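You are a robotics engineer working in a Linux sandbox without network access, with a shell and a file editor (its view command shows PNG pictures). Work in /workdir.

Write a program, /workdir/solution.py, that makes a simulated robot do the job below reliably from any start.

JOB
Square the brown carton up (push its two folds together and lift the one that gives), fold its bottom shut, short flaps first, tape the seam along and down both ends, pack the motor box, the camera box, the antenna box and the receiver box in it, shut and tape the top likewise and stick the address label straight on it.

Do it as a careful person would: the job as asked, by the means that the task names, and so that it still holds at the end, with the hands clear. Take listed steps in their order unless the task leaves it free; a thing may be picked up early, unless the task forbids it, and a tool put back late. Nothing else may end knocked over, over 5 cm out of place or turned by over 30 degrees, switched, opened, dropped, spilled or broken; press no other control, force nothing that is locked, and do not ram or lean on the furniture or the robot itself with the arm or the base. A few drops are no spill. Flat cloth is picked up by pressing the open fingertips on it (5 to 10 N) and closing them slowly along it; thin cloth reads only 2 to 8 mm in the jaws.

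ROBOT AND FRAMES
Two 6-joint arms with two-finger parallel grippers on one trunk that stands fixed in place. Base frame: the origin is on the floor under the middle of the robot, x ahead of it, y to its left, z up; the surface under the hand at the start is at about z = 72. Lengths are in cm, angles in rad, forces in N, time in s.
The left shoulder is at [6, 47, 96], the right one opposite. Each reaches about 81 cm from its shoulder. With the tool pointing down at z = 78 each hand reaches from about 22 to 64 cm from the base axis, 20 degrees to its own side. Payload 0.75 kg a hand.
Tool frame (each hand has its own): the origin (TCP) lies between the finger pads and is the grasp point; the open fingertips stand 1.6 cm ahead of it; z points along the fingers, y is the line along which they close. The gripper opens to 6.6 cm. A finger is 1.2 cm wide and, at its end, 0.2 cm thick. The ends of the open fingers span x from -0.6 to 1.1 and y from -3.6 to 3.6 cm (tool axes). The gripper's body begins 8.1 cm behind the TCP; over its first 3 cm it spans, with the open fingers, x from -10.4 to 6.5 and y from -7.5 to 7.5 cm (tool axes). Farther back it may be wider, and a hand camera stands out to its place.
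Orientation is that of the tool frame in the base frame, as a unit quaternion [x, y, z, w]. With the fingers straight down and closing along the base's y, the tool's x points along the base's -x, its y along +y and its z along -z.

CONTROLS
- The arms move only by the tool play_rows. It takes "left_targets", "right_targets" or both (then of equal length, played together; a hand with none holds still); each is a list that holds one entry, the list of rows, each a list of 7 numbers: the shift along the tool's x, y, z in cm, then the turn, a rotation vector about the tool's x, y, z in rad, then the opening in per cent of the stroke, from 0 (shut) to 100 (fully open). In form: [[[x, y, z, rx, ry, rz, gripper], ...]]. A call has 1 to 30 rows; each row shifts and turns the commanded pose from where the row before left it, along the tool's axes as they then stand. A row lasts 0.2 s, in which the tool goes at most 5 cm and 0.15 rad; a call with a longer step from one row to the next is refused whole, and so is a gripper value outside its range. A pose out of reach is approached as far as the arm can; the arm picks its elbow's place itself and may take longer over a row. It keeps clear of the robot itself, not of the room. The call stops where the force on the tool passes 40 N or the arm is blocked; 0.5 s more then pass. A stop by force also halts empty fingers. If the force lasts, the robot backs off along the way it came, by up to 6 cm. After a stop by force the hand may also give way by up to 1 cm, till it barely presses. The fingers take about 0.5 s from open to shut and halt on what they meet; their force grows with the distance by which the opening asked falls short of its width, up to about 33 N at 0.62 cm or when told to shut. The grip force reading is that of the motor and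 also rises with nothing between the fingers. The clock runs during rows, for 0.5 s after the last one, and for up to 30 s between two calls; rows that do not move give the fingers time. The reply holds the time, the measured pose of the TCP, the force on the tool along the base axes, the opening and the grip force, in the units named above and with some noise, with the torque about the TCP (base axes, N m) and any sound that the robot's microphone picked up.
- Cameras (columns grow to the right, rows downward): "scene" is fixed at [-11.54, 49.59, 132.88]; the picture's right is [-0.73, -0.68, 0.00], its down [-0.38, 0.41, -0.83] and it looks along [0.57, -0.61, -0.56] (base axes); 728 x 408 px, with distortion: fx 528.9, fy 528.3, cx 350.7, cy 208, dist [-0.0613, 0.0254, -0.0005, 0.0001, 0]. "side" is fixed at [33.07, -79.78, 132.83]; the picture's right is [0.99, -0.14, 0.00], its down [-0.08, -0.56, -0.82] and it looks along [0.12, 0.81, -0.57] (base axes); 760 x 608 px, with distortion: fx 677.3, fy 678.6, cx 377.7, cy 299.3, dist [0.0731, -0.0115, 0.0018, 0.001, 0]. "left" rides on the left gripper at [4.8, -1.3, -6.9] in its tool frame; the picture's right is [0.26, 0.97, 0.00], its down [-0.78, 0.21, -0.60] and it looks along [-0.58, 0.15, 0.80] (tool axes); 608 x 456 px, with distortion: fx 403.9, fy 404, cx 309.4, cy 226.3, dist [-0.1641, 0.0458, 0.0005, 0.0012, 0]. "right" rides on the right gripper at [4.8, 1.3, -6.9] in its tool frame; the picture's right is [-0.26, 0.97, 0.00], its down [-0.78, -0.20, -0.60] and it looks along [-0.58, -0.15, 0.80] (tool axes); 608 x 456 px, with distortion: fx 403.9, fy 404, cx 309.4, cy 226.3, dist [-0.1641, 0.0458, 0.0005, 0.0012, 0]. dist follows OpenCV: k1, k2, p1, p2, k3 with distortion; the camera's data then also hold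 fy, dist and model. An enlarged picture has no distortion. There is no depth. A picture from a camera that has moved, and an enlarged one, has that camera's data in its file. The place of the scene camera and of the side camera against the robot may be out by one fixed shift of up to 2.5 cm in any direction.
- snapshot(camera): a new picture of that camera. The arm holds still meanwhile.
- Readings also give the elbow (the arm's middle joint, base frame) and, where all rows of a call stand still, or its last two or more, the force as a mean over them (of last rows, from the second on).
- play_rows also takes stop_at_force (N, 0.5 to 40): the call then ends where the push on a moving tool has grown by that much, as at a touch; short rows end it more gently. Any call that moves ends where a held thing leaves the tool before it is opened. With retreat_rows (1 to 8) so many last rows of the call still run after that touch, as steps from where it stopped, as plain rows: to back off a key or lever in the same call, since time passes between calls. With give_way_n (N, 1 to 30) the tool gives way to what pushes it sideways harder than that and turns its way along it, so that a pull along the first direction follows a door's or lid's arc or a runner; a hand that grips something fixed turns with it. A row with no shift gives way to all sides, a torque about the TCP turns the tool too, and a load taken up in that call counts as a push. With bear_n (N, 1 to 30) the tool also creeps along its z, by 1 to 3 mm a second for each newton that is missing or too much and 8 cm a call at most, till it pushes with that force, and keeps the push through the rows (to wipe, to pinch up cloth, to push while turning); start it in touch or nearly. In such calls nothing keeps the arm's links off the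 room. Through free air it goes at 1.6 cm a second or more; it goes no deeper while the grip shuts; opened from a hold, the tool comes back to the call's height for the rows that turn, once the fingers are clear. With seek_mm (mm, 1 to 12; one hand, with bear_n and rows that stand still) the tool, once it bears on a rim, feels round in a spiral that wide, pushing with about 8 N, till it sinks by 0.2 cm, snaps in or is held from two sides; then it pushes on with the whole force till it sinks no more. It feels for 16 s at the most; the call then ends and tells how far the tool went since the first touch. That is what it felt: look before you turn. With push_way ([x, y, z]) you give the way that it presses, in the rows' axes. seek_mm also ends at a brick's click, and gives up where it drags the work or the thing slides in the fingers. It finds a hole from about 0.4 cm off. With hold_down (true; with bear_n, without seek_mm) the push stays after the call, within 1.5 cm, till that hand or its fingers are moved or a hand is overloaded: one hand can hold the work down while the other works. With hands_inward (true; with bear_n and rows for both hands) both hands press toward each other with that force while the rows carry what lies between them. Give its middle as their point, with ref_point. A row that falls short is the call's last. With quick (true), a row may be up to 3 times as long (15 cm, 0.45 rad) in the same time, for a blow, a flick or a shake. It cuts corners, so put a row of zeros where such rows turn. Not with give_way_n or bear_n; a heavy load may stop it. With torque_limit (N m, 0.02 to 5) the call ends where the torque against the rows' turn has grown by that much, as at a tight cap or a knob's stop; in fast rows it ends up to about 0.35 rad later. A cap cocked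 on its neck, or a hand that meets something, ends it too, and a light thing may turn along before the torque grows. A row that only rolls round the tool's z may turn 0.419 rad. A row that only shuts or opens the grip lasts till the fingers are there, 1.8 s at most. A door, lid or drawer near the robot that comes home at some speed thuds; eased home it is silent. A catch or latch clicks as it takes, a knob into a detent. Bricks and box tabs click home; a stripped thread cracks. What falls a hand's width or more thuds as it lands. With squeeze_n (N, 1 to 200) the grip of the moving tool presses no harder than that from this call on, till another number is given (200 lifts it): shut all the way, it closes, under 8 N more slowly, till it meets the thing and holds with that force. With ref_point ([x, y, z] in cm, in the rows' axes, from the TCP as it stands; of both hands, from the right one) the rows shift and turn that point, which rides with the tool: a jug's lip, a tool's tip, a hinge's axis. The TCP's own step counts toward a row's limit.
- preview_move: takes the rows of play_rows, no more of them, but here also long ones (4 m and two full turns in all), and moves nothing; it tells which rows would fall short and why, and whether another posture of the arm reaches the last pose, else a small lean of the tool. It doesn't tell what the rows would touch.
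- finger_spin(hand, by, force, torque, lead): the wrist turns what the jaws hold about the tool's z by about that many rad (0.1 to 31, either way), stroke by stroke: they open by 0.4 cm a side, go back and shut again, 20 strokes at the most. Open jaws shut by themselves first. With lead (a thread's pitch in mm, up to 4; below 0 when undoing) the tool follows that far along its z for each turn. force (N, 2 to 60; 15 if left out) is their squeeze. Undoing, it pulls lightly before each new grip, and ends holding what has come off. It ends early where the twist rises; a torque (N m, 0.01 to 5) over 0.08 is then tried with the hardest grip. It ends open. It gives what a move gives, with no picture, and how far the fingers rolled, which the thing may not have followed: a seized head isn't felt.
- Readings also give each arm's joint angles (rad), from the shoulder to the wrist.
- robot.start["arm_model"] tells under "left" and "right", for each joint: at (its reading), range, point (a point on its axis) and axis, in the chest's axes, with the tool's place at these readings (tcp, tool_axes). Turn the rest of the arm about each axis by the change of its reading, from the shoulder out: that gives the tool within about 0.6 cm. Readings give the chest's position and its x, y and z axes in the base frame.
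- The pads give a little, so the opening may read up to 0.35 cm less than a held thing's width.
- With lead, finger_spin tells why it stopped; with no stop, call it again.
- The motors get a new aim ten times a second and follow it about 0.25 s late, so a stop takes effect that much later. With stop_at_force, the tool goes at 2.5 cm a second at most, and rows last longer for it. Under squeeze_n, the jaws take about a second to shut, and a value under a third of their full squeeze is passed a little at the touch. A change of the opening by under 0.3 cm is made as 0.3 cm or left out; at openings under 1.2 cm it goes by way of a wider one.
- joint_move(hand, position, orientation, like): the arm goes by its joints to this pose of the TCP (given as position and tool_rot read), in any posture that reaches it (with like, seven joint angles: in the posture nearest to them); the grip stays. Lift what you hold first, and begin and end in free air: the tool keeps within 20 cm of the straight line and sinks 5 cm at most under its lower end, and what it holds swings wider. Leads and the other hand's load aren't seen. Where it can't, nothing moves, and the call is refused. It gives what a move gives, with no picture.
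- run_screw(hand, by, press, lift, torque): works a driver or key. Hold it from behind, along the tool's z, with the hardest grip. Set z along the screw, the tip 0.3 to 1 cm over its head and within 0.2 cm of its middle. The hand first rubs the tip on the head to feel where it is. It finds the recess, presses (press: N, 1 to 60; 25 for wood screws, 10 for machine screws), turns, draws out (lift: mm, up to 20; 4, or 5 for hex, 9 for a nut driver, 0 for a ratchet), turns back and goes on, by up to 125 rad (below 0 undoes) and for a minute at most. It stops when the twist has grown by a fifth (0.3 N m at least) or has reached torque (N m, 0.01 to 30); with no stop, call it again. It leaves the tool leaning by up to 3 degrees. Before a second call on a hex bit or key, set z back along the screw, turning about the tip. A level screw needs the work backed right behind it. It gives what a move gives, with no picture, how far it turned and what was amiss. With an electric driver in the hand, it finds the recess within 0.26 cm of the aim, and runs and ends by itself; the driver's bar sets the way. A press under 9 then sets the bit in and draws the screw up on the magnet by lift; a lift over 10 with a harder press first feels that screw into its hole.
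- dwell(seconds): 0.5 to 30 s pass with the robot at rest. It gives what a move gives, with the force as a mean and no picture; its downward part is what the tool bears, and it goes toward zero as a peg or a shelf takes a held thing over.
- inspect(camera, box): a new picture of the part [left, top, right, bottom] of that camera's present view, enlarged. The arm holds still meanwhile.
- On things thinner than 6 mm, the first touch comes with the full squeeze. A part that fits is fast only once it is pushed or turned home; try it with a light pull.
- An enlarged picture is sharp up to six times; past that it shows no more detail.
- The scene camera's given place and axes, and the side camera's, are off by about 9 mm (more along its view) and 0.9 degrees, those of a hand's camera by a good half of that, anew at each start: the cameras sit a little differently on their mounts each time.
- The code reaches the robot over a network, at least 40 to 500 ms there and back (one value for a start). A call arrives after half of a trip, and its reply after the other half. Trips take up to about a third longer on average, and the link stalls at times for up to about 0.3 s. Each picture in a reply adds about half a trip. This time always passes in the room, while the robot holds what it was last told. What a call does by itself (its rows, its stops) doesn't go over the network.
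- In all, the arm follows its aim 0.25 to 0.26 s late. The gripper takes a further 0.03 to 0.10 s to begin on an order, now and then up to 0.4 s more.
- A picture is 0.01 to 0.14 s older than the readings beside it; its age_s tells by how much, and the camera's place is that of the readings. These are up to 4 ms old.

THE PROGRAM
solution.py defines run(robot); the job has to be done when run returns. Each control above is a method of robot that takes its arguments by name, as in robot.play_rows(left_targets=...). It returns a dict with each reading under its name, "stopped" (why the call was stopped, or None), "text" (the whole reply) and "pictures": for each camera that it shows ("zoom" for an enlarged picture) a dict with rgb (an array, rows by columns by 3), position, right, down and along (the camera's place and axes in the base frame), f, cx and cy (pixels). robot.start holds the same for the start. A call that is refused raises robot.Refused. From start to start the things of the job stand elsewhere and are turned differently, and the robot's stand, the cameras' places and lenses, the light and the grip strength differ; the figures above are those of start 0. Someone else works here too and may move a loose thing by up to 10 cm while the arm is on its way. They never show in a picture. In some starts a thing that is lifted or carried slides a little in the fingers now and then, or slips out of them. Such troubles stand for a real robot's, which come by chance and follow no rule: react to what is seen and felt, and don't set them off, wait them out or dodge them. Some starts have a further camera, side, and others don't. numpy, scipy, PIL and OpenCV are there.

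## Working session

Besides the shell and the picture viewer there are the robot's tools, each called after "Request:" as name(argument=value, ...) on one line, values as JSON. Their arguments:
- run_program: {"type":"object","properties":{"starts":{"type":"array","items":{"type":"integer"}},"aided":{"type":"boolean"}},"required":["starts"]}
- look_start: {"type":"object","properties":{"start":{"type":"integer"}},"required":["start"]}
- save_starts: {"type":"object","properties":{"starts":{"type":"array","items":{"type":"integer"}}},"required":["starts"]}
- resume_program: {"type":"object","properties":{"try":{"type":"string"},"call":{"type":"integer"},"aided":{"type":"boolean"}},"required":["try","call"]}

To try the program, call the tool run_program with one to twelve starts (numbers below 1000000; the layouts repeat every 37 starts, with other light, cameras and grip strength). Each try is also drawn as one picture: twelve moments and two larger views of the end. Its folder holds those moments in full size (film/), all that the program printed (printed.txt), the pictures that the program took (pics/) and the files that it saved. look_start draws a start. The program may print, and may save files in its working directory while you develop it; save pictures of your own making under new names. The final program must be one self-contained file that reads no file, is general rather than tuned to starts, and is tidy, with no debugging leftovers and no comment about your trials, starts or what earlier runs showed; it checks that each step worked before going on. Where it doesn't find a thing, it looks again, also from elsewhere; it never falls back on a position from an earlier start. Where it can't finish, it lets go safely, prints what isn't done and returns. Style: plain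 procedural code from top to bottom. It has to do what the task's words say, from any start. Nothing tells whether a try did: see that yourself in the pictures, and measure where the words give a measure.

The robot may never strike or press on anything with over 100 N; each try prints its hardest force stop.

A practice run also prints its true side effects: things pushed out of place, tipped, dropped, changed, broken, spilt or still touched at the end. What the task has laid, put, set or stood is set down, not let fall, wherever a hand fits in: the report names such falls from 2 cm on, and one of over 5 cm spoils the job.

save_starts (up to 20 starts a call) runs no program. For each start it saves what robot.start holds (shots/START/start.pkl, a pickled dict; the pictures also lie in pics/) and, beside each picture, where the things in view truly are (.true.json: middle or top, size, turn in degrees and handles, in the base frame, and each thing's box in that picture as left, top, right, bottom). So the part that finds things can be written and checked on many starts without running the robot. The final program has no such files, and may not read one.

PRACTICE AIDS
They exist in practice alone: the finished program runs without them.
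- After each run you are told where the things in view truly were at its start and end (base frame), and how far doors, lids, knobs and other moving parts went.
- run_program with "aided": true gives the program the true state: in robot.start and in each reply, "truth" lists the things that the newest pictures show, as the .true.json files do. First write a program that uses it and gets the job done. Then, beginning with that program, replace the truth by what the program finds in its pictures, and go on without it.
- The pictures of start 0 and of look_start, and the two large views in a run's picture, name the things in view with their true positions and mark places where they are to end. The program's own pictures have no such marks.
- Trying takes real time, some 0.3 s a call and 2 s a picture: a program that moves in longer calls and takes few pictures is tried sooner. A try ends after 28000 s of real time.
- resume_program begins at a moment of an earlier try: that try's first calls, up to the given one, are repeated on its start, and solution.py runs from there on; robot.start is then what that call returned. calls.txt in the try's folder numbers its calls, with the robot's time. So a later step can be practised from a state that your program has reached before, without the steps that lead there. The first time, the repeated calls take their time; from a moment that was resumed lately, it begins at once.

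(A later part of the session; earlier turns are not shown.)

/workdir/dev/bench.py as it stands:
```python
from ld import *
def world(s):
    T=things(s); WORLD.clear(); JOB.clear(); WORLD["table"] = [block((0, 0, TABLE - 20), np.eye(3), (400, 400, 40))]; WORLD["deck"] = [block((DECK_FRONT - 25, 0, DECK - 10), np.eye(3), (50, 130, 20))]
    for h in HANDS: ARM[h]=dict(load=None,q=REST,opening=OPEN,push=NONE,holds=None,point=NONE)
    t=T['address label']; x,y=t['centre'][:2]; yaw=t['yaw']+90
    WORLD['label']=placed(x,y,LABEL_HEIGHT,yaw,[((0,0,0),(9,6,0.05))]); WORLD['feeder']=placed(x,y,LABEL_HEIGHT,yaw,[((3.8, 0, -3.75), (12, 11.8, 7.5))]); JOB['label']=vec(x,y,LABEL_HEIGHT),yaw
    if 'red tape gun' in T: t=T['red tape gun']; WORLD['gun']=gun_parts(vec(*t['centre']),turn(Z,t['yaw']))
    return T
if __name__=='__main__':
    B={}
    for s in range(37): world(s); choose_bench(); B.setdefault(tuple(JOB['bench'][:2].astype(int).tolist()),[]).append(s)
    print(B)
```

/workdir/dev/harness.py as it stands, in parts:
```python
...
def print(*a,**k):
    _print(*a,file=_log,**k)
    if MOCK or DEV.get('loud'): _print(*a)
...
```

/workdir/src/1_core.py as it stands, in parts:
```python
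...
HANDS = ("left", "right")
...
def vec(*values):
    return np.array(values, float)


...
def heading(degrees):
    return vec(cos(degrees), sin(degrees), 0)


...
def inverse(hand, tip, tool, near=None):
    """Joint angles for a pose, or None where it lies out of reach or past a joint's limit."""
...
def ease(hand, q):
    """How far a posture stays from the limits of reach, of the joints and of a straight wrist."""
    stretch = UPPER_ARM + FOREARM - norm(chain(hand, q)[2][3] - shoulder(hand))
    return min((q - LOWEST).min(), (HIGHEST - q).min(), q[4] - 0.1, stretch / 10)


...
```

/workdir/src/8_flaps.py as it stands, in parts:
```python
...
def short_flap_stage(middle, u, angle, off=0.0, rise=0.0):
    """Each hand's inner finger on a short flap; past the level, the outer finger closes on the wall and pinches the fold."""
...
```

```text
truly, parts that move: brown carton left bottom flap turns from 90 (shut) to 0 (open) degrees: 0 at the start, 0 to 0 on the way, 0 at the end; brown carton front bottom flap turns from 90 (shut) to 0 (open) degrees: 0 at the start, 0 to 0.2 on the way, 0.2 at the end; brown carton left wall turns from 90 (shut) to 0 (open) degrees: 2 at the start, 2 to 135 on the way, 90.4 at the end; brown carton back bottom flap turns from 90 (shut) to 0 (open) degrees: 0 at the start, 0 to 0 on the way, 0 at the end; brown carton back wall turns from 90 (shut) to 0 (open) degrees: 178 at the start, 45 to 178 on the way, 89.6 at the end; brown carton left top flap turns from 90 (shut) to 0 (open) degrees: 0 at the start, 0 to 0 on the way, 0 at the end; brown carton front top flap turns from 90 (shut) to 0 (open) degrees: 0 at the start, 0 to 0.4 on the way, 0.4 at the end; brown carton right bottom flap turns from 90 (shut) to 0 (open) degrees: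 -0 at the start, -0 to -0 on the way, -0 at the end
END fold_flaps1 t 446.4 calls 215 real 571 
 fold_flaps1@172 fold_short_flaps>move: a straight move leaves the arm's reach 
 fold_flaps1@184 fold_short_flaps>move: a straight move leaves the arm's reach 
 fold_flaps1@197 fold_short_flaps>move: a straight move leaves the arm's reach 
 fold_flaps1@211 fold_short_flaps>move: a straight move leaves the arm's reach

start 20: the program ran to its end; ended at 462 s after 203 calls; force stops 0; side effects: ct motor is still touched; ct camera is still touched; ct antenna is still touched; ct receiver is still touched; picture: runs/135_start20/film.png
truly, at the start (base frame, cm): brown carton middle [42.7, -15.9, 72.2], turned -105.0 degrees; motor box middle [29.1, 15.0, 74.0], turned -132.0 degrees; brown carton inside top [38.4, -14.7, 79.8], turned -105.0 degrees; camera box middle [30.4, 3.2, 73.8], turned 88.0 degrees; antenna box middle [41.4, 20.1, 73.4], turned -87.0 degrees; receiver box middle [39.9, 7.2, 73.2], turned 107.0 degrees; address label middle [49.0, 17.4, 79.5], turned -79.0 degrees; brown carton back bottom flap middle [30.3, -28.1, 73.1], turned to 0.0 degrees (shut 90.0, open 0.0); brown carton front bottom flap middle [34.1, -13.6, 72.2], turned to 0.0 degrees (shut 90.0, open 0.0); brown carton back wall middle [38.9, -30.4, 73.1], turned to 178.0 degrees (shut 90.0, open 0.0); brown carton left bottom flap middle [35.4, -10.3, 72.8], turned to 0.0 degrees (shut 90.0, open 0.0); brown carton left wall middle [43.6, -12.5, 72.8], turned to 2.0 degrees (shut 90.0, open 0.0); brown carton right bottom flap middle [29.8, -31.6, 72.4], turned to -0.0 degrees (shut 90.0, open 0.0); brown carton right wall middle [38.0, -33.8, 72.4], turned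 to 2.0 degrees (shut 90.0, open 0.0); brown carton back top flap middle [47.5, -32.6, 73.1], turned to 0.0 degrees (shut 90.0, open 0.0); brown carton front top flap middle [51.3, -18.1, 72.2], turned to 0.0 degrees (shut 90.0, open 0.0)
truly, at the end (base frame, cm): brown carton middle [30.7, -17.4, 84.6], turned -91.0 degrees; motor box middle [13.8, 4.4, 85.3], turned 180.0 degrees; brown carton inside top [38.4, -17.6, 89.1], turned -91.0 degrees; camera box middle [4.0, 4.4, 85.1], turned -1.0 degrees; antenna box middle [3.6, -15.1, 84.7], turned -93.0 degrees; receiver box middle [3.4, -5.3, 84.5], turned -1.0 degrees; address label middle [49.0, 17.4, 79.5], turned -79.0 degrees; brown carton right bottom flap middle [38.1, -28.7, 93.1], turned to -0.0 degrees (shut 90.0, open 0.0); brown carton left bottom flap middle [38.7, -6.3, 93.1], turned to 0.2 degrees (shut 90.0, open 0.0); brown carton right wall middle [38.1, -28.7, 84.6], turned to 90.5 degrees (shut 90.0, open 0.0); brown carton left wall middle [38.7, -6.3, 84.6], turned to 90.5 degrees (shut 90.0, open 0.0); brown carton back bottom flap middle [46.1, -17.6, 93.5], turned to 0.0 degrees (shut 90.0, open 0.0); brown carton front bottom flap middle [30.7, -17.4, 93.5], turned to 0.2 degrees (shut 90.0, open 0.0); brown carton back wall middle [46.1, -17.6, 84.6], turned to 89.5 degrees (shut 90.0, open 0.0); brown carton right top flap middle [38.1, -28.7, 76.2], turned to 0.0 degrees (shut 90.0, open 0.0); brown carton left top flap middle [38.7, -6.3, 76.2], turned to -0.0 degrees (shut 90.0, open 0.0)
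truly, parts that move: brown carton back bottom flap turns from 90 (shut) to 0 (open) degrees: 0 at the start, 0 to 0 on the way, 0 at the end; brown carton front bottom flap turns from 90 (shut) to 0 (open) degrees: 0 at the start, 0 to 0.2 on the way, 0.2 at the end; brown carton back wall turns from 90 (shut) to 0 (open) degrees: 178 at the start, 45 to 178 on the way, 89.5 at the end; brown carton left bottom flap turns from 90 (shut) to 0 (open) degrees: 0 at the start, 0 to 0.4 on the way, 0.2 at the end; brown carton left wall turns from 90 (shut) to 0 (open) degrees: 2 at the start, 2 to 135 on the way, 90.5 at the end; brown carton right bottom flap turns from 90 (shut) to 0 (open) degrees: -0 at the start, -0 to -0 on the way, -0 at the end; brown carton right wall turns from 90 (shut) to 0 (open) degrees: 2 at the start, 2 to 135 on the way, 90.5 at the end; brown carton back top flap turns from 90 (shut) to 0 (open) degrees: 0 at the start, 0 to 0 on the way, 0 at the end
END fold_flaps1 t 462.2 calls 203 real 566 
 fold_flaps1@163 fold_short_flaps>move: a straight move leaves the arm's reach 
 fold_flaps1@175 fold_short_flaps>move: a straight move leaves the arm's reach 
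 fold_flaps1@187 fold_short_flaps>move: a straight move leaves the arm's reach 
 fold_flaps1@199 fold_short_flaps>move: a straight move leaves the arm's reach

start 23: the program ran to its end; ended at 1460 s after 729 calls; force stops 0; side effects: none; picture: runs/135_start23/film.png
truly, at the start (base frame, cm): brown carton middle [40.9, -8.5, 72.2], turned -88.0 degrees; motor box middle [29.8, 15.4, 74.0], turned 173.0 degrees; brown carton inside top [36.4, -8.7, 79.8], turned -88.0 degrees; camera box middle [21.9, 5.2, 73.8], turned 88.0 degrees; antenna box middle [29.1, 25.0, 73.4], turned -85.0 degrees; receiver box middle [45.6, 7.9, 73.2], turned 157.0 degrees; address label middle [47.6, 21.3, 79.5], turned -101.0 degrees; brown carton left wall middle [40.8, -5.0, 72.8], turned to 2.0 degrees (shut 90.0, open 0.0); brown carton left bottom flap middle [32.3, -5.4, 72.8], turned to 0.0 degrees (shut 90.0, open 0.0); brown carton front bottom flap middle [32.0, -8.9, 72.2], turned to 0.0 degrees (shut 90.0, open 0.0); brown carton left top flap middle [49.2, -4.6, 72.8], turned to 0.0 degrees (shut 90.0, open 0.0); brown carton front top flap middle [49.8, -8.1, 72.2], turned to 0.0 degrees (shut 90.0, open 0.0); brown carton back wall middle [41.5, -23.5, 73.1], turned to 178.0 degrees (shut 90.0, open 0.0); brown carton back bottom flap middle [32.6, -23.9, 73.1], turned to 0.0 degrees (shut 90.0, open 0.0); brown carton back top flap middle [50.4, -23.1, 73.1], turned to 0.0 degrees (shut 90.0, open 0.0); brown carton right wall middle [41.7, -27.0, 72.4], turned to 2.0 degrees (shut 90.0, open 0.0)
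truly, at the end (base frame, cm): brown carton middle [46.0, -12.1, 77.2], turned -97.0 degrees; motor box middle [42.8, -10.2, 74.6], turned 78.0 degrees; brown carton inside top [38.4, -11.2, 72.8], turned -97.0 degrees; camera box middle [35.5, -8.9, 74.4], turned 84.0 degrees; antenna box middle [41.6, -17.8, 74.1], turned -102.0 degrees; receiver box middle [35.2, -15.9, 73.9], turned -97.0 degrees; address label middle [35.0, -10.0, 82.5], turned 174.0 degrees; brown carton right top flap middle [37.4, -18.6, 81.7], turned to 93.9 degrees (shut 90.0, open 0.0); red tape gun middle [43.2, -46.2, 74.9], turned 30.0 degrees; brown carton right wall middle [37.0, -22.4, 77.2], turned to 89.6 degrees (shut 90.0, open 0.0); brown carton front top flap middle [42.2, -11.7, 82.3], turned to 90.6 degrees (shut 90.0, open 0.0); brown carton back top flap middle [34.5, -10.9, 82.3], turned to 90.6 degrees (shut 90.0, open 0.0); label feeder middle [51.4, 20.6, 75.7], turned -101.0 degrees; brown carton right bottom flap middle [37.5, -18.6, 72.5], turned to 89.7 degrees (shut 90.0, open 0.0); brown carton back wall middle [30.7, -10.4, 77.2], turned to 90.4 degrees (shut 90.0, open 0.0); brown carton left top flap middle [39.2, -3.9, 81.5], turned to 96.3 degrees (shut 90.0, open 0.0)
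truly, parts that move: brown carton left wall turns from 90 (shut) to 0 (open) degrees: 2 at the start, 2 to 135 on the way, 89.6 at the end; brown carton left bottom flap turns from 90 (shut) to 0 (open) degrees: 0 at the start, 0 to 172 on the way, 89.7 at the end; brown carton front bottom flap turns from 90 (shut) to 0 (open) degrees: 0 at the start, 0 to 91 on the way, 90 at the end; brown carton left top flap turns from 90 (shut) to 0 (open) degrees: 0 at the start, 0 to 172 on the way, 96.3 at the end; brown carton front top flap turns from 90 (shut) to 0 (open) degrees: 0 at the start, -64.6 to 90.8 on the way, 90.6 at the end; brown carton back wall turns from 90 (shut) to 0 (open) degrees: 178 at the start, 45 to 178 on the way, 90.4 at the end; brown carton back bottom flap turns from 90 (shut) to 0 (open) degrees: 0 at the start, 0 to 91 on the way, 90 at the end; brown carton back top flap turns from 90 (shut) to 0 (open) degrees: 0 at the start, -67.5 to 90.8 on the way, 90.6 at the end
END travel1 t 1460.0 calls 729 real 1545 
 tape_half3@517 take_gun>move>play: stopped in row 11 (right hand): the held thing left the tool

start 33: the program ran to its end; ended at 779 s after 398 calls; force stops 0; side effects: ct motor is still touched; ct camera is still touched; ct antenna is still touched; ct receiver is still touched; picture: runs/135_start33/film.png
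truly, at the start (base frame, cm): brown carton middle [35.4, -11.8, 72.2], turned -88.0 degrees; motor box middle [29.4, 17.4, 74.0], turned 120.0 degrees; brown carton inside top [31.0, -11.9, 79.8], turned -88.0 degrees; camera box middle [29.0, 5.1, 73.8], turned -11.0 degrees; antenna box middle [41.5, 15.6, 73.4], turned -77.0 degrees; receiver box middle [47.5, 4.9, 73.2], turned -72.0 degrees; address label middle [56.6, 10.1, 79.5], turned -90.0 degrees; label feeder middle [60.4, 10.1, 75.7], turned -90.0 degrees; brown carton back wall middle [35.8, -26.8, 73.1], turned to 178.0 degrees (shut 90.0, open 0.0); brown carton left wall middle [35.3, -8.3, 72.8], turned to 2.0 degrees (shut 90.0, open 0.0); brown carton left top flap middle [43.8, -8.1, 72.8], turned to 0.0 degrees (shut 90.0, open 0.0); brown carton back top flap middle [44.7, -26.6, 73.1], turned to 0.0 degrees (shut 90.0, open 0.0); brown carton back bottom flap middle [27.0, -27.0, 73.1], turned to 0.0 degrees (shut 90.0, open 0.0); brown carton right wall middle [35.9, -30.3, 72.4], turned to 2.0 degrees (shut 90.0, open 0.0); brown carton right top flap middle [44.4, -30.1, 72.4], turned to -0.0 degrees (shut 90.0, open 0.0); brown carton right bottom flap middle [27.4, -30.5, 72.4], turned to -0.0 degrees (shut 90.0, open 0.0)
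truly, at the end (base frame, cm): brown carton middle [46.5, -10.4, 84.6], turned 87.0 degrees; motor box middle [13.5, 5.2, 85.3], turned 91.0 degrees; brown carton inside top [38.8, -10.0, 89.1], turned 87.0 degrees; camera box middle [4.1, -4.4, 85.1], turned 0.0 degrees; antenna box middle [3.7, 5.2, 84.7], turned 179.0 degrees; receiver box middle [13.3, -4.4, 84.5], turned -179.0 degrees; address label middle [56.6, 10.1, 79.5], turned -90.0 degrees; brown carton right bottom flap middle [39.1, -2.5, 88.9], turned to 96.8 degrees (shut 90.0, open 0.0); brown carton right wall middle [39.4, 1.3, 84.6], turned to 88.8 degrees (shut 90.0, open 0.0); brown carton back bottom flap middle [34.9, -9.5, 89.7], turned to 90.6 degrees (shut 90.0, open 0.0); brown carton front bottom flap middle [42.7, -10.2, 89.7], turned to 90.4 degrees (shut 90.0, open 0.0); brown carton back wall middle [31.1, -9.3, 84.6], turned to 91.2 degrees (shut 90.0, open 0.0); brown carton left bottom flap middle [38.5, -17.3, 89.1], turned to 93.8 degrees (shut 90.0, open 0.0); brown carton right top flap middle [39.4, 1.3, 76.2], turned to -0.0 degrees (shut 90.0, open 0.0); brown carton left wall middle [38.2, -21.1, 84.6], turned to 88.8 degrees (shut 90.0, open 0.0); brown carton front top flap middle [46.5, -10.4, 75.8], turned to -0.0 degrees (shut 90.0, open 0.0)
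truly, parts that move: brown carton back wall turns from 90 (shut) to 0 (open) degrees: 178 at the start, 45 to 178 on the way, 91.2 at the end; brown carton left wall turns from 90 (shut) to 0 (open) degrees: 2 at the start, 2 to 135 on the way, 88.8 at the end; brown carton left top flap turns from 90 (shut) to 0 (open) degrees: 0 at the start, 0 to 0 on the way, 0 at the end; brown carton back top flap turns from 90 (shut) to 0 (open) degrees: 0 at the start, -3 to 2 on the way, 2 at the end; brown carton back bottom flap turns from 90 (shut) to 0 (open) degrees: 0 at the start, 0 to 90.6 on the way, 90.6 at the end; brown carton right wall turns from 90 (shut) to 0 (open) degrees: 2 at the start, 2 to 135 on the way, 88.8 at the end; brown carton right top flap turns from 90 (shut) to 0 (open) degrees: -0 at the start, -0 to -0 on the way, -0 at the end; brown carton right bottom flap turns from 90 (shut) to 0 (open) degrees: -0 at the start, -0 to 172 on the way, 96.8 at the end
END tape_half2 t 778.7 calls 398 real 1014 
 tape_half2@338 lay_gun_down>reach>travel: stopped in row 5 (right hand): the held thing left the tool; 
 tape_half2@357 take_gun>locate_gun>locate: the tape gun is not to be seen 
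 tape_half2@377 take_gun: the tape gun is no longer where it was 
 tape_half2@394 take_gun>locate_gun>locate: the tape gun is not to be seen

start 24: the program ran to its end; ended at 1605 s after 822 calls; force stops 1, the hardest at 40 N; side effects: none; picture: runs/135_start24/film.png
truly, at the start (base frame, cm): brown carton middle [45.3, -10.0, 72.2], turned -114.0 degrees; motor box middle [32.4, 22.5, 74.0], turned -51.0 degrees; brown carton inside top [41.2, -8.1, 79.8], turned -114.0 degrees; camera box middle [53.2, 9.5, 73.8], turned 67.0 degrees; antenna box middle [40.9, 22.4, 73.4], turned 74.0 degrees; receiver box middle [43.4, 9.9, 73.2], turned 29.0 degrees; address label middle [50.0, 23.4, 79.5], turned -89.0 degrees; brown carton front bottom flap middle [37.2, -6.3, 72.2], turned to 0.0 degrees (shut 90.0, open 0.0); brown carton left bottom flap middle [39.0, -3.3, 72.8], turned to 0.0 degrees (shut 90.0, open 0.0); brown carton back bottom flap middle [31.1, -20.0, 73.1], turned to 0.0 degrees (shut 90.0, open 0.0); brown carton left wall middle [46.7, -6.8, 72.8], turned to 2.0 degrees (shut 90.0, open 0.0); brown carton back wall middle [39.2, -23.7, 73.1], turned to 178.0 degrees (shut 90.0, open 0.0); brown carton right bottom flap middle [30.0, -23.4, 72.4], turned to -0.0 degrees (shut 90.0, open 0.0); brown carton right wall middle [37.8, -26.9, 72.4], turned to 2.0 degrees (shut 90.0, open 0.0); brown carton left top flap middle [54.5, -10.2, 72.8], turned to 0.0 degrees (shut 90.0, open 0.0); brown carton front top flap middle [53.4, -13.6, 72.2], turned to 0.0 degrees (shut 90.0, open 0.0)
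truly, at the end (base frame, cm): brown carton middle [47.2, -14.3, 77.2], turned -94.0 degrees; motor box middle [43.7, -12.6, 74.5], turned 82.0 degrees; brown carton inside top [39.5, -13.7, 72.8], turned -94.0 degrees; camera box middle [36.4, -11.9, 74.4], turned -98.0 degrees; antenna box middle [42.6, -20.1, 74.1], turned 81.0 degrees; receiver box middle [36.3, -18.5, 73.9], turned 86.0 degrees; address label middle [36.0, -13.1, 82.5], turned 175.0 degrees; brown carton right top flap middle [39.0, -21.0, 81.8], turned to 91.7 degrees (shut 90.0, open 0.0); brown carton right wall middle [38.7, -24.8, 77.2], turned to 90.3 degrees (shut 90.0, open 0.0); brown carton back top flap middle [35.7, -13.4, 82.3], turned to 90.5 degrees (shut 90.0, open 0.0); brown carton front top flap middle [43.4, -14.0, 82.3], turned to 90.3 degrees (shut 90.0, open 0.0); label feeder middle [53.8, 23.4, 75.7], turned -89.0 degrees; brown carton right bottom flap middle [39.0, -21.0, 72.5], turned to 89.7 degrees (shut 90.0, open 0.0); brown carton back wall middle [31.9, -13.1, 77.2], turned to 89.7 degrees (shut 90.0, open 0.0); red tape gun middle [55.2, -45.2, 74.9], turned -10.0 degrees; brown carton left top flap middle [40.0, -6.3, 81.7], turned to 93.3 degrees (shut 90.0, open 0.0)
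truly, parts that move: brown carton front bottom flap turns from 90 (shut) to 0 (open) degrees: 0 at the start, -1.1 to 90.5 on the way, 90 at the end; brown carton left bottom flap turns from 90 (shut) to 0 (open) degrees: 0 at the start, 0 to 172 on the way, 89.7 at the end; brown carton back bottom flap turns from 90 (shut) to 0 (open) degrees: 0 at the start, -0.7 to 90.4 on the way, 90 at the end; brown carton left wall turns from 90 (shut) to 0 (open) degrees: 2 at the start, 2 to 135 on the way, 90.3 at the end; brown carton back wall turns from 90 (shut) to 0 (open) degrees: 178 at the start, 45 to 178 on the way, 89.7 at the end; brown carton right bottom flap turns from 90 (shut) to 0 (open) degrees: -0 at the start, -0 to 172 on the way, 89.7 at the end; brown carton right wall turns from 90 (shut) to 0 (open) degrees: 2 at the start, 2 to 135 on the way, 90.3 at the end; brown carton left top flap turns from 90 (shut) to 0 (open) degrees: 0 at the start, 0 to 172 on the way, 93.3 at the end
END travel1 t 1604.8 calls 822 real 1623 
 park_box3@57 take_box: the antenna box is no longer where it was 
 fold_flaps1@152 fold_short_flaps>move: a straight move leaves the arm's reach 
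 tape_half4@691 run_tape>move>play: stopped in row 5 (right hand): the force on the tool passed

start 31: the program ran to its end; ended at 1060 s after 561 calls; force stops 0; side effects: ct antenna is still touched; ct receiver is still touched; picture: runs/135_start31/film.png
truly, at the start (base frame, cm): brown carton middle [41.9, -12.6, 72.2], turned -102.0 degrees; motor box middle [29.5, 21.0, 74.0], turned -163.0 degrees; brown carton inside top [37.5, -11.6, 79.8], turned -102.0 degrees; camera box middle [29.7, 10.4, 73.8], turned -130.0 degrees; antenna box middle [60.0, 3.0, 73.4], turned 52.0 degrees; receiver box middle [42.7, 7.4, 73.2], turned 85.0 degrees; address label middle [53.5, 18.1, 79.5], turned -91.0 degrees; brown carton left bottom flap middle [34.4, -7.3, 72.8], turned to 0.0 degrees (shut 90.0, open 0.0); brown carton front bottom flap middle [33.2, -10.7, 72.2], turned to 0.0 degrees (shut 90.0, open 0.0); brown carton left wall middle [42.7, -9.1, 72.8], turned to 2.0 degrees (shut 90.0, open 0.0); brown carton back bottom flap middle [30.0, -25.3, 73.1], turned to 0.0 degrees (shut 90.0, open 0.0); brown carton back wall middle [38.7, -27.2, 73.1], turned to 178.0 degrees (shut 90.0, open 0.0); brown carton right bottom flap middle [29.6, -28.8, 72.4], turned to -0.0 degrees (shut 90.0, open 0.0); brown carton left top flap middle [50.9, -11.0, 72.8], turned to 0.0 degrees (shut 90.0, open 0.0); brown carton right wall middle [37.9, -30.7, 72.4], turned to 2.0 degrees (shut 90.0, open 0.0); brown carton front top flap middle [50.6, -14.5, 72.2], turned to 0.0 degrees (shut 90.0, open 0.0)
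truly, at the end (base frame, cm): brown carton middle [29.4, -13.0, 77.2], turned 89.0 degrees; motor box middle [33.6, -14.4, 74.6], turned -98.0 degrees; brown carton inside top [37.1, -13.1, 72.8], turned 89.0 degrees; camera box middle [40.6, -14.4, 74.4], turned -92.0 degrees; antenna box middle [5.5, 5.1, 84.7], turned -179.0 degrees; receiver box middle [4.4, -4.8, 84.5], turned 1.0 degrees; address label middle [53.5, 18.1, 79.5], turned -91.0 degrees; brown carton front top flap middle [27.3, -13.0, 85.5], turned to -34.1 degrees (shut 90.0, open 0.0); brown carton right top flap middle [37.3, -1.6, 85.7], turned to -0.0 degrees (shut 90.0, open 0.0); brown carton right wall middle [37.3, -1.6, 77.2], turned to 87.9 degrees (shut 90.0, open 0.0); brown carton front bottom flap middle [33.3, -13.0, 72.2], turned to 90.1 degrees (shut 90.0, open 0.0); brown carton right bottom flap middle [37.3, -5.5, 72.5], turned to 89.8 degrees (shut 90.0, open 0.0); brown carton left top flap middle [37.0, -24.0, 85.7], turned to -0.0 degrees (shut 90.0, open 0.0); brown carton back bottom flap middle [41.0, -12.6, 72.2], turned to 90.1 degrees (shut 90.0, open 0.0); brown carton left bottom flap middle [36.9, -20.2, 72.5], turned to 89.8 degrees (shut 90.0, open 0.0); brown carton back top flap middle [46.8, -12.7, 85.6], turned to -31.4 degrees (shut 90.0, open 0.0)
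truly, parts that move: brown carton left bottom flap turns from 90 (shut) to 0 (open) degrees: 0 at the start, 0 to 172 on the way, 89.8 at the end; brown carton front bottom flap turns from 90 (shut) to 0 (open) degrees: 0 at the start, 0 to 90.4 on the way, 90.1 at the end; brown carton left wall turns from 90 (shut) to 0 (open) degrees: 2 at the start, 2 to 135 on the way, 87.9 at the end; brown carton back bottom flap turns from 90 (shut) to 0 (open) degrees: 0 at the start, 0 to 90.5 on the way, 90.1 at the end; brown carton back wall turns from 90 (shut) to 0 (open) degrees: 178 at the start, 45 to 178 on the way, 92.1 at the end; brown carton right bottom flap turns from 90 (shut) to 0 (open) degrees: -0 at the start, -0 to 172 on the way, 89.8 at the end; brown carton left top flap turns from 90 (shut) to 0 (open) degrees: 0 at the start, 0 to 0 on the way, -0 at the end; brown carton right wall turns from 90 (shut) to 0 (open) degrees: 2 at the start, 2 to 135 on the way, 87.9 at the end
END pack_box3 t 1060.1 calls 561 real 1250 
 fold_flaps1@157 fold_short_flaps>move: a straight move leaves the arm's reach 
 pack_box3@461 : something is in the way of the antenna box 
 pack_box3@493 : something is in the way of the antenna box 
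 pack_box3@522 : something is in the way of the antenna box 
 pack_box3@552 : something is in the way of the antenna box

start 3: the program ran to its end; ended at 350 s after 199 calls; force stops 1, the hardest at 40 N; side effects: ct motor is still touched; ct camera is still touched; ct antenna is still touched; ct receiver is still touched; picture: runs/135_start3/film.png
truly, at the start (base frame, cm): brown carton middle [35.5, -13.5, 72.2], turned -95.0 degrees; motor box middle [30.8, 10.7, 74.0], turned 15.0 degrees; brown carton inside top [31.1, -13.1, 79.8], turned -95.0 degrees; camera box middle [51.9, 1.7, 73.8], turned -99.0 degrees; antenna box middle [41.3, 14.1, 73.4], turned 163.0 degrees; receiver box middle [42.1, 3.7, 73.2], turned 32.0 degrees; address label middle [53.4, 19.4, 79.5], turned -91.0 degrees; label feeder middle [57.2, 19.3, 75.7], turned -91.0 degrees; brown carton left wall middle [35.8, -10.0, 72.8], turned to 2.0 degrees (shut 90.0, open 0.0); brown carton left bottom flap middle [27.4, -9.2, 72.8], turned to 0.0 degrees (shut 90.0, open 0.0); brown carton front bottom flap middle [26.7, -12.7, 72.2], turned to 0.0 degrees (shut 90.0, open 0.0); brown carton back wall middle [34.2, -28.4, 73.1], turned to 178.0 degrees (shut 90.0, open 0.0); brown carton back bottom flap middle [25.4, -27.6, 73.1], turned to 0.0 degrees (shut 90.0, open 0.0); brown carton left top flap middle [44.3, -10.7, 72.8], turned to 0.0 degrees (shut 90.0, open 0.0); brown carton front top flap middle [44.4, -14.2, 72.2], turned to 0.0 degrees (shut 90.0, open 0.0); brown carton back top flap middle [43.1, -29.2, 73.1], turned to 0.0 degrees (shut 90.0, open 0.0)
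truly, at the end (base frame, cm): brown carton middle [32.3, -14.6, 84.6], turned -91.0 degrees; motor box middle [13.8, 4.7, 85.3], turned 1.0 degrees; brown carton inside top [40.0, -14.7, 89.1], turned -91.0 degrees; camera box middle [4.1, -14.3, 85.1], turned 1.0 degrees; antenna box middle [3.9, 4.6, 84.7], turned -178.0 degrees; receiver box middle [3.8, -5.1, 84.5], turned 1.0 degrees; address label middle [53.4, 19.4, 79.5], turned -91.0 degrees; brown carton right bottom flap middle [39.9, -25.7, 93.1], turned to 0.0 degrees (shut 90.0, open 0.0); brown carton left bottom flap middle [40.2, -3.4, 93.1], turned to -0.0 degrees (shut 90.0, open 0.0); brown carton right wall middle [39.9, -25.7, 84.6], turned to 90.9 degrees (shut 90.0, open 0.0); brown carton left wall middle [40.2, -3.4, 84.6], turned to 90.9 degrees (shut 90.0, open 0.0); brown carton back bottom flap middle [47.7, -14.5, 93.5], turned to -0.0 degrees (shut 90.0, open 0.0); brown carton front bottom flap middle [32.4, -14.6, 93.5], turned to 0.2 degrees (shut 90.0, open 0.0); brown carton back wall middle [47.7, -14.5, 84.6], turned to 89.1 degrees (shut 90.0, open 0.0); brown carton right top flap middle [39.9, -25.7, 76.2], turned to 0.0 degrees (shut 90.0, open 0.0); brown carton left top flap middle [40.2, -3.4, 76.2], turned to -0.0 degrees (shut 90.0, open 0.0)
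truly, parts that move: brown carton left wall turns from 90 (shut) to 0 (open) degrees: 2 at the start, 2 to 135 on the way, 90.9 at the end; brown carton left bottom flap turns from 90 (shut) to 0 (open) degrees: 0 at the start, 0 to 0 on the way, -0 at the end; brown carton front bottom flap turns from 90 (shut) to 0 (open) degrees: 0 at the start, 0 to 0.2 on the way, 0.2 at the end; brown carton back wall turns from 90 (shut) to 0 (open) degrees: 178 at the start, 45 to 178 on the way, 89.1 at the end; brown carton back bottom flap turns from 90 (shut) to 0 (open) degrees: 0 at the start, 0 to 0 on the way, -0 at the end; brown carton left top flap turns from 90 (shut) to 0 (open) degrees: 0 at the start, 0 to 0 on the way, -0 at the end; brown carton front top flap turns from 90 (shut) to 0 (open) degrees: 0 at the start, -0.5 to 0.1 on the way, -0.5 at the end; brown carton back top flap turns from 90 (shut) to 0 (open) degrees: 0 at the start, 0 to 1 on the way, 1 at the end
END fold_flaps1 t 349.6 calls 199 real 474 
 open_up1@92 place_flat_carton>drag>move: stopped in row 7 (right hand): the force on the tool passed  
 fold_flaps1@157 fold_short_flaps>move: a straight move leaves the arm's reach 
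 fold_flaps1@170 fold_short_flaps>move: a straight move leaves the arm's reach 
 fold_flaps1@183 fold_short_flaps>move: a straight move leaves the arm's reach 
 fold_flaps1@195 fold_short_flaps>move: a straight move leaves the arm's reach

start 6: the program ran to its end; ended at 1588 s after 880 calls; force stops 1, the hardest at 57 N; side effects: none; picture: runs/135_start6/film.png
truly, at the start (base frame, cm): brown carton middle [40.4, -7.2, 72.2], turned -54.0 degrees; motor box middle [33.6, 22.9, 74.0], turned -8.0 degrees; brown carton inside top [36.8, -9.8, 79.8], turned -54.0 degrees; camera box middle [36.2, 12.9, 73.8], turned 126.0 degrees; antenna box middle [47.3, 23.4, 73.4], turned -162.0 degrees; receiver box middle [51.4, 13.0, 73.2], turned -38.0 degrees; address label middle [61.7, 19.1, 79.5], turned -112.0 degrees; brown carton left bottom flap middle [31.5, -9.3, 72.8], turned to 0.0 degrees (shut 90.0, open 0.0); brown carton front bottom flap middle [33.2, -12.4, 72.2], turned to 0.0 degrees (shut 90.0, open 0.0); brown carton left wall middle [38.4, -4.3, 72.8], turned to 2.0 degrees (shut 90.0, open 0.0); brown carton back bottom flap middle [42.0, -24.5, 73.1], turned to 0.0 degrees (shut 90.0, open 0.0); brown carton back wall middle [49.2, -19.3, 73.1], turned to 178.0 degrees (shut 90.0, open 0.0); brown carton left top flap middle [45.2, 0.6, 72.8], turned to 0.0 degrees (shut 90.0, open 0.0); brown carton front top flap middle [47.6, -2.0, 72.2], turned to 0.0 degrees (shut 90.0, open 0.0); brown carton right bottom flap middle [44.4, -27.1, 72.4], turned to -0.0 degrees (shut 90.0, open 0.0); brown carton right wall middle [51.3, -22.2, 72.4], turned to 2.0 degrees (shut 90.0, open 0.0)
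truly, at the end (base frame, cm): brown carton middle [47.7, -10.9, 77.2], turned -93.0 degrees; motor box middle [43.9, -8.9, 74.6], turned 174.0 degrees; brown carton inside top [40.0, -10.5, 72.8], turned -93.0 degrees; camera box middle [36.6, -8.6, 74.4], turned -95.0 degrees; antenna box middle [43.4, -16.7, 74.1], turned -96.0 degrees; receiver box middle [37.0, -15.8, 73.9], turned -94.0 degrees; address label middle [35.9, -9.6, 82.5], turned 176.0 degrees; brown carton right top flap middle [39.5, -18.0, 81.8], turned to 92.2 degrees (shut 90.0, open 0.0); brown carton right wall middle [39.3, -21.8, 77.2], turned to 88.9 degrees (shut 90.0, open 0.0); red tape gun middle [49.0, -43.0, 74.9], turned 6.0 degrees; brown carton back top flap middle [36.1, -10.5, 82.3], turned to 90.4 degrees (shut 90.0, open 0.0); brown carton front top flap middle [43.8, -10.7, 82.3], turned to 90.5 degrees (shut 90.0, open 0.0); brown carton back wall middle [32.3, -10.3, 77.2], turned to 91.1 degrees (shut 90.0, open 0.0)
truly, parts that move: brown carton left bottom flap turns from 90 (shut) to 0 (open) degrees: 0 at the start, 0 to 172 on the way, 89.7 at the end; brown carton front bottom flap turns from 90 (shut) to 0 (open) degrees: 0 at the start, 0 to 90.6 on the way, 90 at the end; brown carton left wall turns from 90 (shut) to 0 (open) degrees: 2 at the start, 2 to 135 on the way, 88.9 at the end; brown carton back bottom flap turns from 90 (shut) to 0 (open) degrees: 0 at the start, 0 to 90.8 on the way, 90 at the end; brown carton back wall turns from 90 (shut) to 0 (open) degrees: 178 at the start, 45 to 178 on the way, 91.1 at the end; brown carton left top flap turns from 90 (shut) to 0 (open) degrees: 0 at the start, 0 to 172 on the way, 96.1 at the end; brown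 carton front top flap turns from 90 (shut) to 0 (open) degrees: 0 at the start, -69.2 to 90.7 on the way, 90.5 at the end; brown carton right bottom flap turns from 90 (shut) to 0 (open) degrees: -0 at the start, -0 to 172 on the way, 89.8 at the end
END travel1 t 1588.2 calls 880 real 1855 
 tape_half3@532 take_gun>move>play: stopped in row 5 (right hand): the held thing left the tool; 
 tape_half4@690 locate: the tape is not to be seen 
 tape_half4@745 lay_gun_down>move>play: stopped in row 13 (right hand): the force on the tool passed 
 slow@848

start 8: the program ran to its end; ended at 1481 s after 799 calls; force stops 0; side effects: none; picture: runs/135_start8/film.png
truly, at the start (base frame, cm): brown carton middle [47.7, -22.1, 72.2], turned -74.0 degrees; motor box middle [38.9, 16.5, 74.0], turned -135.0 degrees; brown carton inside top [43.4, -23.3, 79.8], turned -74.0 degrees; camera box middle [31.6, 5.7, 73.8], turned 177.0 degrees; antenna box middle [41.6, 6.0, 73.4], turned 28.0 degrees; receiver box middle [39.6, -3.4, 73.2], turned 149.0 degrees; address label middle [61.7, 8.8, 79.5], turned -66.0 degrees; brown carton left bottom flap middle [38.5, -21.0, 72.8], turned to 0.0 degrees (shut 90.0, open 0.0); brown carton front bottom flap middle [39.1, -24.5, 72.2], turned to 0.0 degrees (shut 90.0, open 0.0); brown carton left wall middle [46.7, -18.7, 72.8], turned to 2.0 degrees (shut 90.0, open 0.0); brown carton back bottom flap middle [43.3, -38.9, 73.1], turned to 0.0 degrees (shut 90.0, open 0.0); brown carton left top flap middle [54.8, -16.3, 72.8], turned to 0.0 degrees (shut 90.0, open 0.0); brown carton front top flap middle [56.2, -19.6, 72.2], turned to 0.0 degrees (shut 90.0, open 0.0); brown carton back wall middle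 [51.8, -36.5, 73.1], turned to 178.0 degrees (shut 90.0, open 0.0); brown carton right bottom flap middle [44.7, -42.2, 72.4], turned to -0.0 degrees (shut 90.0, open 0.0); brown carton right wall middle [52.8, -39.8, 72.4], turned to 2.0 degrees (shut 90.0, open 0.0)
truly, at the end (base frame, cm): brown carton middle [47.3, -15.4, 77.2], turned -96.0 degrees; motor box middle [44.2, -14.1, 74.5], turned -10.0 degrees; brown carton inside top [39.6, -14.6, 72.8], turned -96.0 degrees; camera box middle [37.0, -11.9, 74.4], turned 83.0 degrees; antenna box middle [43.3, -21.3, 74.1], turned 80.0 degrees; receiver box middle [36.9, -19.7, 73.9], turned -96.0 degrees; address label middle [36.5, -13.1, 82.5], turned 173.0 degrees; brown carton right top flap middle [38.8, -22.0, 81.9], turned to 90.2 degrees (shut 90.0, open 0.0); brown carton right wall middle [38.5, -25.8, 77.2], turned to 89.3 degrees (shut 90.0, open 0.0); brown carton back top flap middle [35.8, -14.4, 82.3], turned to 90.4 degrees (shut 90.0, open 0.0); brown carton front top flap middle [43.5, -15.0, 82.3], turned to 90.3 degrees (shut 90.0, open 0.0); brown carton back wall middle [32.0, -14.0, 77.2], turned to 90.7 degrees (shut 90.0, open 0.0); brown carton left top flap middle [40.4, -7.4, 81.8], turned to 91.9 degrees (shut 90.0, open 0.0); brown carton back bottom flap middle [35.8, -14.4, 72.2], turned to 90.0 degrees (shut 90.0, open 0.0); brown carton front bottom flap middle [43.5, -15.0, 72.2], turned to 90.0 degrees (shut 90.0, open 0.0); red tape gun middle [57.2, -57.0, 74.9], turned -6.0 degrees
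truly, parts that move: brown carton left bottom flap turns from 90 (shut) to 0 (open) degrees: 0 at the start, 0 to 172 on the way, 89.7 at the end; brown carton front bottom flap turns from 90 (shut) to 0 (open) degrees: 0 at the start, 0 to 90.7 on the way, 90 at the end; brown carton left wall turns from 90 (shut) to 0 (open) degrees: 2 at the start, 2 to 135 on the way, 89.3 at the end; brown carton back bottom flap turns from 90 (shut) to 0 (open) degrees: 0 at the start, 0 to 90.8 on the way, 90 at the end; brown carton left top flap turns from 90 (shut) to 0 (open) degrees: 0 at the start, 0 to 172 on the way, 91.9 at the end; brown carton front top flap turns from 90 (shut) to 0 (open) degrees: 0 at the start, -60.6 to 90.5 on the way, 90.3 at the end; brown carton back wall turns from 90 (shut) to 0 (open) degrees: 178 at the start, 45 to 178 on the way, 90.7 at the end; brown carton right bottom flap turns from 90 (shut) to 0 (open) degrees: -0 at the start, -0 to 172 on the way, 89.7 at the end
END travel1 t 1481.2 calls 799 real 1590

start 15: the program ran to its end; ended at 1780 s after 1034 calls; force stops 1, the hardest at 48 N; side effects: none; picture: runs/135_start15/film.png
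truly, at the start (base frame, cm): brown carton middle [35.8, 0.8, 72.2], turned -95.0 degrees; motor box middle [36.9, 27.8, 74.0], turned 86.0 degrees; brown carton inside top [31.4, 1.2, 79.8], turned -95.0 degrees; camera box middle [30.9, 19.1, 73.8], turned 2.0 degrees; antenna box middle [40.5, 18.8, 73.4], turned -23.0 degrees; receiver box middle [58.2, 4.4, 73.2], turned 113.0 degrees; address label middle [54.5, 17.0, 79.5], turned -81.0 degrees; brown carton back wall middle [34.5, -14.1, 73.1], turned to 178.0 degrees (shut 90.0, open 0.0); brown carton back bottom flap middle [25.7, -13.3, 73.1], turned to 0.0 degrees (shut 90.0, open 0.0); brown carton right wall middle [34.2, -17.6, 72.4], turned to 2.0 degrees (shut 90.0, open 0.0); brown carton back top flap middle [43.4, -14.8, 73.1], turned to 0.0 degrees (shut 90.0, open 0.0); brown carton left wall middle [36.1, 4.3, 72.8], turned to 2.0 degrees (shut 90.0, open 0.0); brown carton right bottom flap middle [25.8, -16.9, 72.4], turned to -0.0 degrees (shut 90.0, open 0.0); brown carton front bottom flap middle [27.0, 1.6, 72.2], turned to 0.0 degrees (shut 90.0, open 0.0); brown carton left bottom flap middle [27.7, 5.1, 72.8], turned to 0.0 degrees (shut 90.0, open 0.0); brown carton right top flap middle [42.7, -18.3, 72.4], turned to -0.0 degrees (shut 90.0, open 0.0)
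truly, at the end (base frame, cm): brown carton middle [27.1, -12.1, 77.2], turned 86.0 degrees; motor box middle [31.4, -13.3, 75.0], turned 176.0 degrees; brown carton inside top [34.8, -12.6, 72.8], turned 86.0 degrees; camera box middle [39.5, -13.3, 74.2], turned 87.0 degrees; antenna box middle [33.3, -6.1, 74.2], turned -92.0 degrees; receiver box middle [38.3, -6.9, 74.0], turned -86.0 degrees; address label middle [54.5, 17.0, 79.5], turned -81.0 degrees; brown carton back top flap middle [42.5, -13.0, 86.2], turned to -1.1 degrees (shut 90.0, open 0.0); brown carton front top flap middle [26.7, -12.0, 86.1], turned to -5.1 degrees (shut 90.0, open 0.0); brown carton left top flap middle [34.1, -20.1, 83.5], turned to 67.0 degrees (shut 90.0, open 0.0); brown carton right top flap middle [35.3, -5.1, 82.7], turned to 78.5 degrees (shut 90.0, open 0.0); brown carton back wall middle [42.5, -12.9, 77.3], turned to 91.0 degrees (shut 90.0, open 0.0); brown carton right wall middle [35.6, -1.3, 77.3], turned to 89.0 degrees (shut 90.0, open 0.0); brown carton left wall middle [34.0, -23.7, 77.3], turned to 89.0 degrees (shut 90.0, open 0.0); brown carton back bottom flap middle [38.7, -12.7, 72.2], turned to 89.6 degrees (shut 90.0, open 0.0); brown carton left bottom flap middle [34.2, -19.8, 72.6], turned to 89.7 degrees (shut 90.0, open 0.0)
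truly, parts that move: brown carton back wall turns from 90 (shut) to 0 (open) degrees: 178 at the start, 45 to 178 on the way, 91 at the end; brown carton back bottom flap turns from 90 (shut) to 0 (open) degrees: 0 at the start, 0 to 90.6 on the way, 89.6 at the end; brown carton right wall turns from 90 (shut) to 0 (open) degrees: 2 at the start, 2 to 135 on the way, 89 at the end; brown carton back top flap turns from 90 (shut) to 0 (open) degrees: 0 at the start, -65.5 to 10.1 on the way, -1.1 at the end; brown carton left wall turns from 90 (shut) to 0 (open) degrees: 2 at the start, 2 to 135 on the way, 89 at the end; brown carton right bottom flap turns from 90 (shut) to 0 (open) degrees: -0 at the start, -0 to 172 on the way, 89.7 at the end; brown carton front bottom flap turns from 90 (shut) to 0 (open) degrees: 0 at the start, 0 to 90.5 on the way, 89.8 at the end; brown carton left bottom flap turns from 90 (shut) to 0 (open) degrees: 0 at the start, 0 to 172 on the way, 89.7 at the end
END fold_flaps2 t 1779.8 calls 1034 real 1745 
 tape_half1@260 locate: the tape is not to be seen 
 fold_flaps2@569 fold_short_flaps>move>play: stopped in row 8 (right hand): the force on the tool passed  
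 fold_flaps2@697 : the flaps do not stay folded 
 fold_flaps2@846 : the flaps do not stay folded 
 fold_flaps2@1030 : the flaps do not stay folded
```

```bash
cd /workdir; cat > dev/t26.py <<'P'
from bench import *
world(13)
for x in (36,38,40,42):
  for y in (-8,-11,-13,-15,-17,-19):
    out=[]
    for yaw in (-97,-90,-83):
        u=heading(yaw); m=vec(x,y,84.6); r=''
        for h in HANDS:
            st=[short_flap_stage(m,u,-20,2,2)]+[short_flap_stage(m,u,a) for a in range(-17,176,8)]+[short_flap_stage(m,u,100,1),short_flap_stage(m,u,60,3),short_flap_stage(m,u,60,3,8)]
            qs=[inverse(h,*s[h][:2]) for s in st]
            bad=[i for i,q in enumerate(qs) if q is None]
            r+=h[0]+(str(bad[0])+'-'+str(bad[-1]) if bad else ' %.2f'%min(ease(h,q) for q in qs))+' '
        out.append(r)
    print(x,y,' | '.join(out))
P
cd dev; python3 t26.py; python3 bench.py
```

```text
36 -8 l 0.42 r 0.63  | l 0.44 r 0.57  | l 0.44 r 0.52 
36 -11 l 0.19 r 0.58  | l 0.21 r 0.52  | l 0.20 r 0.47 
36 -13 l28-28 r 0.55  | l 0.05 r 0.49  | l 0.04 r 0.44 
36 -15 l28-28 r 0.52  | l28-28 r 0.46  | l28-28 r 0.41 
36 -17 l8-28 r 0.49  | l8-28 r 0.43  | l8-28 r 0.38 
36 -19 l4-28 r 0.46  | l5-28 r 0.40  | l5-28 r 0.35 
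38 -8 l 0.32 r 0.63  | l 0.35 r 0.57  | l 0.36 r 0.52 
38 -11 l 0.10 r 0.58  | l 0.12 r 0.52  | l 0.12 r 0.47 
38 -13 l28-28 r 0.55  | l28-28 r 0.49  | l28-28 r 0.44 
38 -15 l11-28 r 0.52  | l12-28 r 0.46  | l11-28 r 0.41 
38 -17 l6-28 r 0.49  | l6-28 r 0.43  | l6-28 r 0.38 
38 -19 l3-28 r 0.45  | l3-28 r 0.40  | l3-28 r 0.36 
40 -8 l 0.22 r 0.64  | l 0.26 r 0.58  | l 0.27 r 0.53 
40 -11 l28-28 r 0.59  | l28-28 r 0.53  | l28-28 r 0.48 
40 -13 l28-28 r 0.55  | l28-28 r 0.50  | l28-28 r 0.45 
40 -15 l8-28 r 0.52  | l8-28 r 0.47  | l8-28 r 0.42 
40 -17 l4-28 r 0.49  | l5-28 r 0.44  | l5-28 r 0.40 
40 -19 l1-28 r 0.46  | l2-28 r 0.41  | l2-28 r 0.37 
42 -8 l 0.12 r 0.64  | l 0.16 r 0.59  | l 0.17 r 0.55 
42 -11 l28-28 r 0.59  | l28-28 r 0.54  | l28-28 r 0.50 
42 -13 l10-28 r 0.56  | l11-28 r 0.51  | l11-28 r 0.47 
42 -15 l5-28 r 0.53  | l6-28 r 0.48  | l6-28 r 0.44 
42 -17 l2-28 r 0.49  | l3-28 r 0.45  | l3-28 r 0.41 
42 -19 l0-28 r 0.46  | l1-28 r 0.42  | l1-28 r 0.39 
{(37, -10): [0, 7], (39, -10): [1, 4, 5, 6, 8, 16, 17, 18, 21, 22, 25, 28, 29, 32, 34, 35], (38, -17): [2, 10, 12, 14, 20], (39, -14): [3], (39, -11): [9], (38, -9): [11], (37, -17): [13, 23, 26, 27], (39, -15): [15], (38, -10): [19, 33], (39, -13): [24], (37, -12): [30], (39, -16): [31, 36]}
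```

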